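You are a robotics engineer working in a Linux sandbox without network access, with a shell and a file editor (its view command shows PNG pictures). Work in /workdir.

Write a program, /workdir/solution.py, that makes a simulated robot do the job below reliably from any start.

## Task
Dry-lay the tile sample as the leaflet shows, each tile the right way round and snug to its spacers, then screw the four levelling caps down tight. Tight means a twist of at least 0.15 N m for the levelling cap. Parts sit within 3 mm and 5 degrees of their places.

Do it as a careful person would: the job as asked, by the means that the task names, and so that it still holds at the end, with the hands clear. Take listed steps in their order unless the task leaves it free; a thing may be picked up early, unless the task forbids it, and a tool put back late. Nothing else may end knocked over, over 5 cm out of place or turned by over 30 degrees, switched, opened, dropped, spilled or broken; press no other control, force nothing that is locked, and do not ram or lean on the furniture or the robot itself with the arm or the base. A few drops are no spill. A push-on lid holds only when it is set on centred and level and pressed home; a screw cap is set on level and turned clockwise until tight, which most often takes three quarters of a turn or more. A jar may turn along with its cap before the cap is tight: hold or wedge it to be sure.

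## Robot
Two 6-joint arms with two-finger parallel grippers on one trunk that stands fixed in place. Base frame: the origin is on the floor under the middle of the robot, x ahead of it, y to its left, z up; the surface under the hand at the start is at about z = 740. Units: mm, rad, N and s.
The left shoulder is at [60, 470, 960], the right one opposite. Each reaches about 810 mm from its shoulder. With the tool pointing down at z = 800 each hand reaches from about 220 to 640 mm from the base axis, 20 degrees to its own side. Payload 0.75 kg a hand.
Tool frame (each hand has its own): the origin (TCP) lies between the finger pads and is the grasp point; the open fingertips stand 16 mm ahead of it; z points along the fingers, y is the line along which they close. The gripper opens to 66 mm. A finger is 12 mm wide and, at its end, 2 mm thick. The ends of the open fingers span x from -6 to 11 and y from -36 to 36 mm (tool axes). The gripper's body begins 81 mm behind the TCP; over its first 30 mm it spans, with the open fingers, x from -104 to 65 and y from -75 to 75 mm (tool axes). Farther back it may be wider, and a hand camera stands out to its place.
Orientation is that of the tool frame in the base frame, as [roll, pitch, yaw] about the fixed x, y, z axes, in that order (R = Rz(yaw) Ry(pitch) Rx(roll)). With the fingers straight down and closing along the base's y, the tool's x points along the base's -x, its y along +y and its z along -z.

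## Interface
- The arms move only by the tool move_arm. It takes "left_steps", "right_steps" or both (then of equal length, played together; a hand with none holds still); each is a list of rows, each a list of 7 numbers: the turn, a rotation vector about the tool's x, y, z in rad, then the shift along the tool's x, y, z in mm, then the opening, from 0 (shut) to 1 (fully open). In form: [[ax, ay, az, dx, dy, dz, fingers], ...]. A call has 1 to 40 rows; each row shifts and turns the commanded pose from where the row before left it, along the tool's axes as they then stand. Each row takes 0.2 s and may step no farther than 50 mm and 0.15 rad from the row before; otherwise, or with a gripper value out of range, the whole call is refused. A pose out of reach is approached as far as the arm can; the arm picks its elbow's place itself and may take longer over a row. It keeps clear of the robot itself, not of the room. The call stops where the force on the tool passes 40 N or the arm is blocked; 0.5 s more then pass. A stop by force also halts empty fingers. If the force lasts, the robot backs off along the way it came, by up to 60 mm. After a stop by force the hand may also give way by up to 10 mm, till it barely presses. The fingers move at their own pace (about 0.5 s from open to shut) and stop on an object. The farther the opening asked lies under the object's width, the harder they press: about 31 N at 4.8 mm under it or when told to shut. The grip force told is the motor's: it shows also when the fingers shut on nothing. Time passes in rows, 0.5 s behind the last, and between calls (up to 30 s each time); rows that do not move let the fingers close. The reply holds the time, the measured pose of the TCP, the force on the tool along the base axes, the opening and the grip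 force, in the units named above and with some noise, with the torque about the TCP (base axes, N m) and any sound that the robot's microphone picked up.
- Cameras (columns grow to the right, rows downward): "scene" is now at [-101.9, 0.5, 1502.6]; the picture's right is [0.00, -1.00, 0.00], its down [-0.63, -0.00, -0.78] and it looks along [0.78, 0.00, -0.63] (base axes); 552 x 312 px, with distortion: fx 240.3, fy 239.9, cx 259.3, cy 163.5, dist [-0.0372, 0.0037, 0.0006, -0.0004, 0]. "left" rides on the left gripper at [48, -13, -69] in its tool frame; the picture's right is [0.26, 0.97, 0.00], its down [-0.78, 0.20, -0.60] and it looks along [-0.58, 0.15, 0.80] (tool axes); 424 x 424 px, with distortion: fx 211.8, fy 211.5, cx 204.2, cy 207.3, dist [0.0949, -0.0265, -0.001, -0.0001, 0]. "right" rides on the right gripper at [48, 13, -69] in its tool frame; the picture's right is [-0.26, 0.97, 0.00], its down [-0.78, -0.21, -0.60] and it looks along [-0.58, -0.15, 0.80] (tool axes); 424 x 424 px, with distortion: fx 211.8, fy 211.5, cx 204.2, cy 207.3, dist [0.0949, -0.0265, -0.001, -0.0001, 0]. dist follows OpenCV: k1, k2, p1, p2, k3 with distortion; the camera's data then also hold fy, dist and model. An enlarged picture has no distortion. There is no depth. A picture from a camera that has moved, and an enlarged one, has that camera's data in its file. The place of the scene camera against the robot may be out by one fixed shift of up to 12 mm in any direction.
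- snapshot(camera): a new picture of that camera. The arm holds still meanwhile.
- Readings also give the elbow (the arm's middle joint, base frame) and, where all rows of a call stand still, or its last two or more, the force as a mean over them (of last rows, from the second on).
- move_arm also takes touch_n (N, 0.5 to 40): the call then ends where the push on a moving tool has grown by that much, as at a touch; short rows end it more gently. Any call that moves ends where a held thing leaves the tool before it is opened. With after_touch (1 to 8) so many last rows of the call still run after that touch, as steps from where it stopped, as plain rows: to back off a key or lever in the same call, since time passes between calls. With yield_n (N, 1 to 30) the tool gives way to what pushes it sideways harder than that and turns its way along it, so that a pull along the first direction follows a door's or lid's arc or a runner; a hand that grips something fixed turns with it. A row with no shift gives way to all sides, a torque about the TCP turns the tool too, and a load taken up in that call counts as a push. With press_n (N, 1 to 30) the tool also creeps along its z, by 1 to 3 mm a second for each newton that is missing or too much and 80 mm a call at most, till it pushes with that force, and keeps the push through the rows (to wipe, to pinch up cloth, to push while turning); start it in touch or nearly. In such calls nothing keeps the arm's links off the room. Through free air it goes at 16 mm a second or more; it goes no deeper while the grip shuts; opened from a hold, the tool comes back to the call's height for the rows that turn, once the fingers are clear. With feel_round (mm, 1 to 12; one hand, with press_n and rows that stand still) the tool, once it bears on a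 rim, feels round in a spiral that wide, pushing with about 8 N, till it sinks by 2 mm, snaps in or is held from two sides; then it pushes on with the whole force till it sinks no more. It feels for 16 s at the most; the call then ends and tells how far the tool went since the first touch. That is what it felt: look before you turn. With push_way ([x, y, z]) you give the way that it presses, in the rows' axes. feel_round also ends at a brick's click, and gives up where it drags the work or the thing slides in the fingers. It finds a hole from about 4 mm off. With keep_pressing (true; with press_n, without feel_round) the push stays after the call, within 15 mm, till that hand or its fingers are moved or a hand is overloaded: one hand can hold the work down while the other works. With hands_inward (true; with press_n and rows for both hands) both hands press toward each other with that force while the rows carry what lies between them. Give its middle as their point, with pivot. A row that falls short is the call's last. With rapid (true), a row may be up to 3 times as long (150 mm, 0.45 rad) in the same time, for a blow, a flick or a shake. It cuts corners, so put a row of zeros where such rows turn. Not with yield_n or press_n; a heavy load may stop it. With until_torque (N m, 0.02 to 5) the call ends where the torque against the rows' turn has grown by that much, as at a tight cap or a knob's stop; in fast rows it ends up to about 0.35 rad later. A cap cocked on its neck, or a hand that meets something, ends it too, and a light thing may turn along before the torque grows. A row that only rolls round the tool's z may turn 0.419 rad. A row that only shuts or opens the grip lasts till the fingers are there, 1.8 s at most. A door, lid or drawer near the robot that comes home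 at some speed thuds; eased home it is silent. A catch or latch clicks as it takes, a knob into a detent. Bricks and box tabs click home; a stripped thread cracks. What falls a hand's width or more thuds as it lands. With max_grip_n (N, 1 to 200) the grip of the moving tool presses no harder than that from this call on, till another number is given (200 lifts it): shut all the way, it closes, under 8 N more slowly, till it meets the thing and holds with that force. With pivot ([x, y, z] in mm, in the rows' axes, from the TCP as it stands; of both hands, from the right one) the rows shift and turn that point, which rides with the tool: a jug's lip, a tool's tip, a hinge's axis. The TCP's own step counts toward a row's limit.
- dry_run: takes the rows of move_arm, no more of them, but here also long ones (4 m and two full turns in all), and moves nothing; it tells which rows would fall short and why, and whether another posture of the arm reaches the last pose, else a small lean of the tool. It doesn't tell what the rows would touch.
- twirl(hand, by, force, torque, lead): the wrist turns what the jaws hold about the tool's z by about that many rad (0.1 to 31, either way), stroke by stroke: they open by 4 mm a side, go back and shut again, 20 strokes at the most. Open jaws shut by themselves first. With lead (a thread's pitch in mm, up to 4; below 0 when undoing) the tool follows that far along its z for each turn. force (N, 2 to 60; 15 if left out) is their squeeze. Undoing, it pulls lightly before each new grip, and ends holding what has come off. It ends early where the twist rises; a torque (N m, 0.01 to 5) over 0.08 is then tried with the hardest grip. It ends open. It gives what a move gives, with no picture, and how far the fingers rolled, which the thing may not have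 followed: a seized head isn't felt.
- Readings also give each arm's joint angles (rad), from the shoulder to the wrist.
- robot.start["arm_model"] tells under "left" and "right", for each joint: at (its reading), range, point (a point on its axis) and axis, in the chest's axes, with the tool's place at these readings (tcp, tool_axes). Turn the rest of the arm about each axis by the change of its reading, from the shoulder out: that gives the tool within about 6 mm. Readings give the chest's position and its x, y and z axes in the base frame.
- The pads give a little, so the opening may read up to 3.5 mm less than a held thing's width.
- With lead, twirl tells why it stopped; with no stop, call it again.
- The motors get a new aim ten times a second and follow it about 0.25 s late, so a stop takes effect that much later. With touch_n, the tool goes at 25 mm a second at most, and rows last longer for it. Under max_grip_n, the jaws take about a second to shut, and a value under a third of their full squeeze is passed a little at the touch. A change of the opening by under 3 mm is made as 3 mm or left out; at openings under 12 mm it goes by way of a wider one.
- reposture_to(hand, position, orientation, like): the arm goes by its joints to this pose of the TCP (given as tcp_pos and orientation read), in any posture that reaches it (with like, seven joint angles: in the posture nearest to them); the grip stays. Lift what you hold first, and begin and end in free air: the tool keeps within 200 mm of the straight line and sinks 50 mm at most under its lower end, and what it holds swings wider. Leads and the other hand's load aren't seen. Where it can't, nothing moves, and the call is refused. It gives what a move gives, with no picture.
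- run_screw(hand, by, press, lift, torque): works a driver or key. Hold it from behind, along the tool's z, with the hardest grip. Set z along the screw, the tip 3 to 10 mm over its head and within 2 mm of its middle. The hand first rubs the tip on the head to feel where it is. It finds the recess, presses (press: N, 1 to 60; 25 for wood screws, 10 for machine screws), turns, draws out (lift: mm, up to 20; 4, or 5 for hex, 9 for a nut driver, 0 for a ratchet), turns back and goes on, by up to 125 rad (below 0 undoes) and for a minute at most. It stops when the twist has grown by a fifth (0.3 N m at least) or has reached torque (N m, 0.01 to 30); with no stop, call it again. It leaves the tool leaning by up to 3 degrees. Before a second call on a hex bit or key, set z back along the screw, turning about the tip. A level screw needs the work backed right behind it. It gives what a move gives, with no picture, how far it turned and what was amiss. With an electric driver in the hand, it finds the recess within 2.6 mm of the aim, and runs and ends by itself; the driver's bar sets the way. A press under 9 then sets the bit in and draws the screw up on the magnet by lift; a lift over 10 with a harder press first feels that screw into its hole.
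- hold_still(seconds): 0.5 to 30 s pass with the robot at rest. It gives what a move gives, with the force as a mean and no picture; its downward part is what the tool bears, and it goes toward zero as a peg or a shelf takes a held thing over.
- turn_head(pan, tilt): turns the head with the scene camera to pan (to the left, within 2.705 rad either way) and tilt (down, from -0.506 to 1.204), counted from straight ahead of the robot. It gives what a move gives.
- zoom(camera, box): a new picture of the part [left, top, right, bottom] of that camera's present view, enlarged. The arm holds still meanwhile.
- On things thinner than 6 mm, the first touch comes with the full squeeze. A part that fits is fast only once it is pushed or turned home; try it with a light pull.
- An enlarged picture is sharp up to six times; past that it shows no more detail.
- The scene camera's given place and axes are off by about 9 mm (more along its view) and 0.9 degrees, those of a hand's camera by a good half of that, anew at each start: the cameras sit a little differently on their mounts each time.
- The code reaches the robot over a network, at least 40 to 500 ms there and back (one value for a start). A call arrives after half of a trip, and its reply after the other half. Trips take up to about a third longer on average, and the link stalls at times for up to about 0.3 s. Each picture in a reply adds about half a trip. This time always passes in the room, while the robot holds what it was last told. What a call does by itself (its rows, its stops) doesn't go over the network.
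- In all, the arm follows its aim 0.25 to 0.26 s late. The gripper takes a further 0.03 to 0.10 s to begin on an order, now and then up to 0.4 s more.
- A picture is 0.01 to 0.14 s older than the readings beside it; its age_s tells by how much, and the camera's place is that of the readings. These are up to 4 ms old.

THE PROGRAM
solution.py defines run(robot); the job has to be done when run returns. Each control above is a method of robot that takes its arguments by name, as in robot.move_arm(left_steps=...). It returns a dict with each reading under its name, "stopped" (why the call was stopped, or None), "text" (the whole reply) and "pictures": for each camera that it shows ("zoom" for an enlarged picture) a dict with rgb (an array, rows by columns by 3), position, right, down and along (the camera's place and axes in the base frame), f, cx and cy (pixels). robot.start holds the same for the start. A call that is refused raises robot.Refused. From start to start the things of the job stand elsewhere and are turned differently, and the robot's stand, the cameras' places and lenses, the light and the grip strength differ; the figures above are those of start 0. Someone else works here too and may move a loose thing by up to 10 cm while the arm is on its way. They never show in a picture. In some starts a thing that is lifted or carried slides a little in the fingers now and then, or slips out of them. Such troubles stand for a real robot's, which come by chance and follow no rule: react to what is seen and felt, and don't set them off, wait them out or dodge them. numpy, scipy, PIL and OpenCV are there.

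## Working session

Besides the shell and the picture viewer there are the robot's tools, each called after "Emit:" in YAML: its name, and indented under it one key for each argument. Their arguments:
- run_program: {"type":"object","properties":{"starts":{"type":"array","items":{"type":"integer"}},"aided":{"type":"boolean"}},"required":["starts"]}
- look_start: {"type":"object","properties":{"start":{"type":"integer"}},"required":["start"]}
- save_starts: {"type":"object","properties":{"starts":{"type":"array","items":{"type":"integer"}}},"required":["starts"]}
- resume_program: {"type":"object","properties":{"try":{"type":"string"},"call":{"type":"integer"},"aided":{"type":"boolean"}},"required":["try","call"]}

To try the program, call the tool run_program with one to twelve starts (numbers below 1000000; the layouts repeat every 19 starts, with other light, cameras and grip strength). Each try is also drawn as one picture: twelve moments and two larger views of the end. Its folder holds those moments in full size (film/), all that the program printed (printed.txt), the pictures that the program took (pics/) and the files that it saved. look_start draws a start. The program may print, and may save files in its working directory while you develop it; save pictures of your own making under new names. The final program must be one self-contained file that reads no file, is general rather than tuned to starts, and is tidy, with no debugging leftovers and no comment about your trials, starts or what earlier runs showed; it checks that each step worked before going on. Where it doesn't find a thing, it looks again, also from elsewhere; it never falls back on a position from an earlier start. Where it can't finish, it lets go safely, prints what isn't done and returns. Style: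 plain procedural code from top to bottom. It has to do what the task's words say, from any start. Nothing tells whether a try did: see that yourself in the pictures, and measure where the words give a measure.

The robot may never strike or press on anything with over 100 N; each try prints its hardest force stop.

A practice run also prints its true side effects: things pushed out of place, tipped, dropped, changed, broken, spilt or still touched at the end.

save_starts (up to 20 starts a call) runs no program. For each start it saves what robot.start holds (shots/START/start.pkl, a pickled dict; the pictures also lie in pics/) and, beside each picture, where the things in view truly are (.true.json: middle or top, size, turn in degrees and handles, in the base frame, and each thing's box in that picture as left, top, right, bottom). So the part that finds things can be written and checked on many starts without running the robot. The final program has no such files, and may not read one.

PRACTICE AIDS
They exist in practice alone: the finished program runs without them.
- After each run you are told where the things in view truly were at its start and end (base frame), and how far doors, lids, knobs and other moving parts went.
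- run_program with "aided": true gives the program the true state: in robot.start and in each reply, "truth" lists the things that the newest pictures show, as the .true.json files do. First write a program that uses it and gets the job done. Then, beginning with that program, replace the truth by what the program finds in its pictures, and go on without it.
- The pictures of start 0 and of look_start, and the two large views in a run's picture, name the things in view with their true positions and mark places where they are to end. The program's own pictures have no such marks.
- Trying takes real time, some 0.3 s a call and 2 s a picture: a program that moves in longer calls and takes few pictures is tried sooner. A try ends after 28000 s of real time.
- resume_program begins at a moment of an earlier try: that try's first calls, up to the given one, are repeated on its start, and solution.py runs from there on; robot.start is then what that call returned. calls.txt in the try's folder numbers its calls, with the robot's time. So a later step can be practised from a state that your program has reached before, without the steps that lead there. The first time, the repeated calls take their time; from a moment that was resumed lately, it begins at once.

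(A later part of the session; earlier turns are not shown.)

```bash
cd /workdir && sed -n '/^def run/,$p' dev/m7.py; echo ------; cut -c1-220 runs/017_start0/printed.txt | tail -40; echo -----; cut -c1-200 runs/018_start0/printed.txt | tail -32
```

```text
def run(robot):
    job = load_job(robot, "/workdir/runs/010_start0/down.pkl")
    arm = job["arms"]["left"]
    part = min(job["parts"], key=lambda p: norm(p["pose"][:2, 3] - (613, 199)))
    lean = 22 * DEG
    h = bearing("left", part["pose"][:3, 3])
    G = cap_grip(part["pose"][:3, 3], h, lean)
    arm["opening"] = 54
    travel(job, arm, shift(0, 0, 40) @ G, still=3)
    M = see_cap(arm, part["pose"], 4)
    G = cap_grip(M[:3, 3], h, lean)
    go_to(arm, G, 5); settle(arm, G)
    M = see_cap(arm, M, 2, "down")
    set_fingers(arm, 0, 4); state(arm, "shut")
    M = see_cap(arm, M, 2, "shut")
    part["in_tool"] = inv(true_pose(arm)) @ M
    go_to(arm, shift(0, 0, 50) @ G, 10); state(arm, "lifted")
    M = see_cap(arm, true_pose(arm) @ part["in_tool"], 2, "lifted", 0.03)
    print("slip", difference(true_pose(arm) @ part["in_tool"], M) * [1, 1, 1, 57, 57, 57], "in tool", (inv(true_pose(arm)) @ M)[:3, 3])
    part["in_tool"] = inv(true_pose(arm)) @ M
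    arm["held"] = part
    post = apply(job["board"], (-PITCH / 2, PITCH / 2, POST_TOP))
    h2 = bearing("left", post)
    def over(dz, post):
        return flat(post[0], post[1], post[2] + CAP_HEIGHT + dz, yaw_of(M) + h2 + 30 * DEG - h) @ inv(part["in_tool"])
    travel(job, arm, over(8, post), still=3)
    pic, camera = hand_picture(arm)
    B, s, cov = fit_part(pic, camera, "centre", job["board"], (2, 2, 2, 0.01, 0.01, 0.01), 4)
    print("   board", difference(job["board"], B) * [1, 1, 1, 57, 57, 57], round(s, 2), np.sqrt(np.diag(cov)) * [1, 1, 1, 57, 57, 57])
    post = apply(B, (-PITCH / 2, PITCH / 2, POST_TOP))
    mouth = apply(part["in_tool"], (0, 0, -CAP_HEIGHT))
    settle(arm, over(4, post), 0.6, 2.0, 1.2 * DEG, mouth)
    hand_picture(arm, post, 40)
    save_job(job, "over")
    for dz in (2, 0, -2, -4, -7, -10, -14):
        follow(arm, [over(dz, post)], 2, wrench=np.zeros(6))
        print(dz, apply(true_pose(arm), mouth) - post, arm["reply"]["left_mean force"], arm["reply"]["text"].count("sound"))
    hand_picture(arm, post, 40)
    save_job(job, "on")
------
-17 [ -0.03   0.75 -13.67] 0.1 [-5.8, 6.1, 5.6] [0.01, 0.34, 0.06] 28.3 [([510.0, 50.0, 791.0], 124.0, 0)] []
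-20 [  0.15   0.83 -13.75] -0.1 [0.6, -1.7, 11.7] [0.06, 0.41, -0.01] 28.3 [([510.0, 50.0, 791.0], 124.0, 0)] []
-24 [  0.29   0.62 -13.76] -0.0 [-6.7, 6.0, 11.5] [0.2, 0.46, 0.01] 28.3 [([510.0, 50.0, 791.0], 124.0, 0)] []
-28 [  0.42   0.66 -13.9 ] 0.1 [-9.6, 8.9, 15.0] [0.29, 0.46, 0.06] 28.2 [([510.0, 50.0, 791.0], 124.0, 0)] []
turn [ -0.24   0.89 -14.09] -20.0 [8.6, -9.3, -3.0] [-0.03, -0.23, 0.06] 28.2 [([510.0, 50.0, 791.0], 103.0, 0)] []
turn [ -0.31   0.99 -14.19] -40.2 [-10.2, 7.0, 3.7] [-0.08, -0.27, 0.13] 28.2 [([510.0, 50.0, 791.0], 83.0, 0)] []
turn [ -0.37   1.24 -14.27] -60.3 [-11.5, 8.3, 4.7] [0.09, -0.41, 0.07] 28.2 [([510.0, 50.0, 791.0], 63.0, 0)] []
open [  0.77   0.48 -14.13] -59.9 [-5.2, 4.6, 1.3] [0.09, 0.05, -0.07] 44.1 [([510.0, 50.0, 791.0], 63.0, 0)] []
back [  2.59   0.38 -10.92] -0.0 [-5.5, 7.0, 2.0] [0.08, 0.09, -0.02] 44.1 [([510.0, 50.0, 791.0], 63.0, 0)] []
shut [  2.56   0.18 -10.93] 0.1 [-7.9, 9.4, 1.4] [-0.13, -0.05, -0.08] 28.1 [([510.0, 50.0, 791.0], 63.0, 0)] []
turn [  1.87  -0.14 -11.25] -19.7 [15.2, -16.3, -5.0] [0.24, 0.03, 0.06] 28.1 [([510.0, 50.0, 791.0], 43.0, 0)] []
turn [  1.29  -0.96 -11.35] -39.7 [-3.0, 1.9, 2.4] [-0.09, -0.24, 0.07] 28.1 [([510.0, 50.0, 791.0], 23.0, 0)] []
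turn [  0.28  -1.4  -11.22] -59.5 [-7.9, 4.8, 3.1] [-0.28, -0.17, 0.13] 28.1 [([510.0, 50.0, 790.0], 3.0, 0)] []
open [ -1.56   0.78 -11.97] -60.1 [5.1, -6.2, -3.5] [0.0, -0.07, 0.05] 44.0 [([510.0, 50.0, 790.0], 2.0, 0)] []
back [-0.32 -0.38 -9.11] -0.1 [-9.2, 10.7, 2.1] [-0.05, -0.1, -0.01] 44.0 [([510.0, 50.0, 790.0], 2.0, 0)] []
shut [ 0.45  0.51 -9.38] 0.3 [-6.4, 7.8, 4.2] [0.04, 0.02, -0.07] 28.1 [([510.0, 50.0, 790.0], 2.0, 0)] []
turn [ 0.15  0.67 -9.25] -19.8 [12.3, -13.2, -3.0] [0.21, 0.0, 0.07] 28.1 [([510.0, 50.0, 790.0], -18.0, 0)] []
turn [ 0.    1.   -9.28] -39.9 [-8.9, 7.0, 3.8] [-0.11, -0.19, 0.08] 28.1 [([510.0, 50.0, 790.0], -38.0, 0)] []
turn [-0.22  0.86 -9.54] -60.2 [-11.3, 8.1, 5.6] [0.16, -0.2, 0.08] 28.1 [([510.0, 50.0, 790.0], -59.0, 0)] []
open [-0.21  0.82 -9.43] -60.2 [6.4, -4.9, -3.3] [0.08, -0.02, -0.07] 44.1 [([510.0, 50.0, 790.0], -58.0, 0)] []
back [ 1.62  0.43 -7.89] -0.1 [-9.2, 11.4, 1.5] [-0.06, 0.01, -0.08] 44.1 [([510.0, 50.0, 790.0], -58.0, 0)] []
shut [ 1.67  0.2  -7.47] 0.2 [-3.7, 4.8, 3.0] [0.11, -0.03, -0.03] 28.1 [([510.0, 50.0, 790.0], -58.0, 0)] []
turn [ 1.37 -0.17 -7.45] -19.7 [11.9, -12.5, -2.2] [0.12, -0.06, 0.07] 28.1 [([510.0, 50.0, 790.0], -78.0, 0)] []
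turn [ 0.99 -0.32 -7.51] -39.9 [-7.4, 5.8, 3.4] [0.03, -0.2, 0.06] 28.1 [([510.0, 50.0, 790.0], -98.0, 0)] []
turn [ 0.21 -0.5  -7.57] -60.0 [-9.5, 6.4, 4.0] [-0.08, -0.18, 0.1] 28.1 [([510.0, 50.0, 789.0], -118.0, 0)] []
open [-0.48 -0.05 -7.61] -60.1 [-10.0, 8.6, 0.5] [-0.13, -0.09, -0.02] 44.0 [([510.0, 50.0, 789.0], -118.0, 0)] []
back [ 0.11 -1.12 -5.92] 0.0 [-5.9, 6.2, 1.8] [0.0, 0.08, -0.04] 44.0 [([510.0, 50.0, 789.0], -118.0, 0)] []
shut [ 0.8   0.5  -5.99] 0.2 [-4.5, 5.7, 3.0] [0.11, -0.03, 0.05] 28.1 [([510.0, 50.0, 789.0], -119.0, 0)] []
turn [ 0.41  0.65 -5.97] -19.7 [13.8, -14.2, -2.8] [0.2, 0.02, 0.09] 28.1 [([510.0, 50.0, 789.0], -139.0, 0)] []
turn [ 0.18  0.53 -6.14] -40.0 [-7.1, 4.3, 2.6] [0.06, -0.23, 0.08] 28.1 [([510.0, 50.0, 789.0], -159.0, 0)] []
turn [-0.36  0.26 -6.2 ] -59.8 [-9.5, 6.2, 2.2] [-0.04, -0.16, 0.08] 28.1 [([510.0, 50.0, 789.0], -179.0, 0)] []
open [-0.64  0.2  -5.79] -60.1 [-10.6, 7.3, 1.2] [0.03, -0.1, 0.02] 44.0 [([510.0, 50.0, 789.0], -180.0, 0)] []
back [ 0.44 -0.55 -4.14] -0.1 [-9.7, 11.1, 1.7] [-0.1, -0.03, -0.07] 44.0 [([510.0, 50.0, 789.0], -180.0, 0)] []
shut [ 0.93  0.51 -4.07] 0.1 [-9.0, 10.6, 3.0] [-0.06, -0.08, -0.11] 28.1 [([510.0, 50.0, 789.0], 180.0, 0)] []
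saved on at clock 264.2
-----
turn [  0.05   0.83 -14.63] -74.8 [0.18, -0.2, 0.13] 28.9 [([510.0, 50.0, 788.0], 90.0, 0)] []
shut [  0.54   0.59 -16.62] 15.2 [0.05, -0.18, -0.1] 28.9 [([510.0, 50.0, 788.0], 90.0, 0)] []
turn [ -0.14   0.6  -17.12] -75.0 [0.12, -0.41, 0.09] 28.9 [([510.0, 50.0, 787.0], 0.0, 0)] []
shut [  0.17   0.58 -16.74] 15.1 [-0.24, -0.16, -0.15] 28.8 [([510.0, 50.0, 787.0], -1.0, 0)] []
turn [ -0.14   1.03 -17.53] -75.0 [0.02, -0.45, 0.09] 28.8 [([510.0, 50.0, 787.0], -91.0, 0)] []
shut [  0.85   0.53 -16.31] 15.5 [-0.32, -0.17, -0.13] 28.8 [([510.0, 50.0, 787.0], -91.0, 0)] []
turn [ -0.18   0.29 -16.91] -75.2 [0.09, -0.32, 0.07] 28.8 [([510.0, 50.0, 786.0], 178.0, 0)] []
shut [  1.76   0.7  -18.63] 15.5 [-0.36, 0.1, -0.07] 28.8 [([510.0, 50.0, 786.0], 178.0, 0)] []
turn [ -0.09  -0.51 -19.09] -74.4 [0.06, -0.19, 0.07] 28.8 [([510.0, 50.0, 785.0], 88.0, 0)] []
shut [ -0.53   0.54 -19.42] 15.4 [-0.25, -0.09, 0.08] 28.8 [([510.0, 50.0, 785.0], 87.0, 0)] []
turn [ -0.21   1.94 -20.58] -74.9 [0.05, -0.41, 0.07] 28.8 [([510.0, 50.0, 784.0], -4.0, 0)] []
shut [  0.59   0.52 -19.83] 15.2 [-0.12, -0.08, 0.07] 28.7 [([510.0, 50.0, 784.0], -4.0, 0)] []
turn [ -0.18   0.58 -20.05] -75.2 [-0.08, -0.36, 0.09] 28.7 [([510.0, 50.0, 784.0], -95.0, 0)] []
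shut [ -0.23   0.69 -20.04] 15.4 [-0.24, 0.17, -0.11] 28.7 [([510.0, 50.0, 784.0], -94.0, 0)] []
turn [ -0.21   1.02 -20.53] -74.8 [0.09, -0.25, 0.08] 28.7 [([510.0, 50.0, 783.0], 175.0, 0)] []
shut [  0.39   0.83 -20.53] 15.2 [0.13, 0.27, 0.02] 28.4 [([510.0, 50.0, 783.0], 172.0, 0)] []
turn [ -0.47  -4.51 -20.32] -74.6 [-0.08, -0.13, 0.29] 27.9 [([510.0, 50.0, 782.0], 124.0, 0)] []
shut [ -0.3    0.43 -21.45] 15.0 [0.09, -0.07, -0.03] 28.8 [([510.0, 50.0, 782.0], 124.0, 0)] []
turn 7 [  0.68   0.42 -21.56] 8.0 [0.13, -0.07, 0.28] 28.3 [([510.0, 50.0, 782.0], 124.0, 0)] []
turn 0 [  0.03   0.56 -21.34] 1.0 [0.3, 0.02, 0.69] 28.2 [([510.0, 50.0, 782.0], 124.0, 0)] []
turn -7 [ -0.33   0.72 -21.43] -6.5 [0.11, 0.0, 0.54] 28.8 [([510.0, 50.0, 782.0], 124.0, 0)] []
turn -15 [ -0.37   0.84 -21.55] -14.6 [0.22, 0.04, 0.3] 28.8 [([510.0, 50.0, 782.0], 124.0, 0)] []
turn -22 [ -0.2    0.18 -21.49] -22.1 [0.16, -0.09, 0.26] 28.3 [([510.0, 50.0, 782.0], 124.0, 0)] []
turn -30 [  0.55   0.12 -21.22] -29.1 [0.22, 0.08, 0.5] 28.1 [([510.0, 50.0, 782.0], 124.0, 0)] []
turn -37 [  1.37  -1.26 -21.36] -36.4 [0.03, -0.3, 0.67] 28.5 [([510.0, 50.0, 782.0], 124.0, 0)] []
turn -45 [  2.06  -3.24 -20.72] -44.3 [-0.07, -0.27, 0.36] 28.1 [([510.0, 50.0, 782.0], 124.0, 0)] []
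turn -52 [  2.32  -5.28 -20.88] -51.5 [-0.13, -0.37, 0.59] 27.6 [([510.0, 50.0, 782.0], 124.0, 0)] []
turn -60 [  2.06  -7.43 -20.57] -59.7 [-0.18, -0.4, 0.32] 26.9 [([510.0, 50.0, 782.0], 124.0, 0)] []
turn -67 [  1.18  -9.59 -20.47] -67.5 [-0.18, -0.21, 0.1] 25.5 [([510.0, 50.0, 782.0], 124.0, 0)] []
turn -75 [ -0.16 -11.04 -19.57] -74.7 [-0.28, -0.32, 0.34] 24.8 [([510.0, 50.0, 782.0], 124.0, 0)] []
saved near at clock 372.2
saved on at clock 372.2
```

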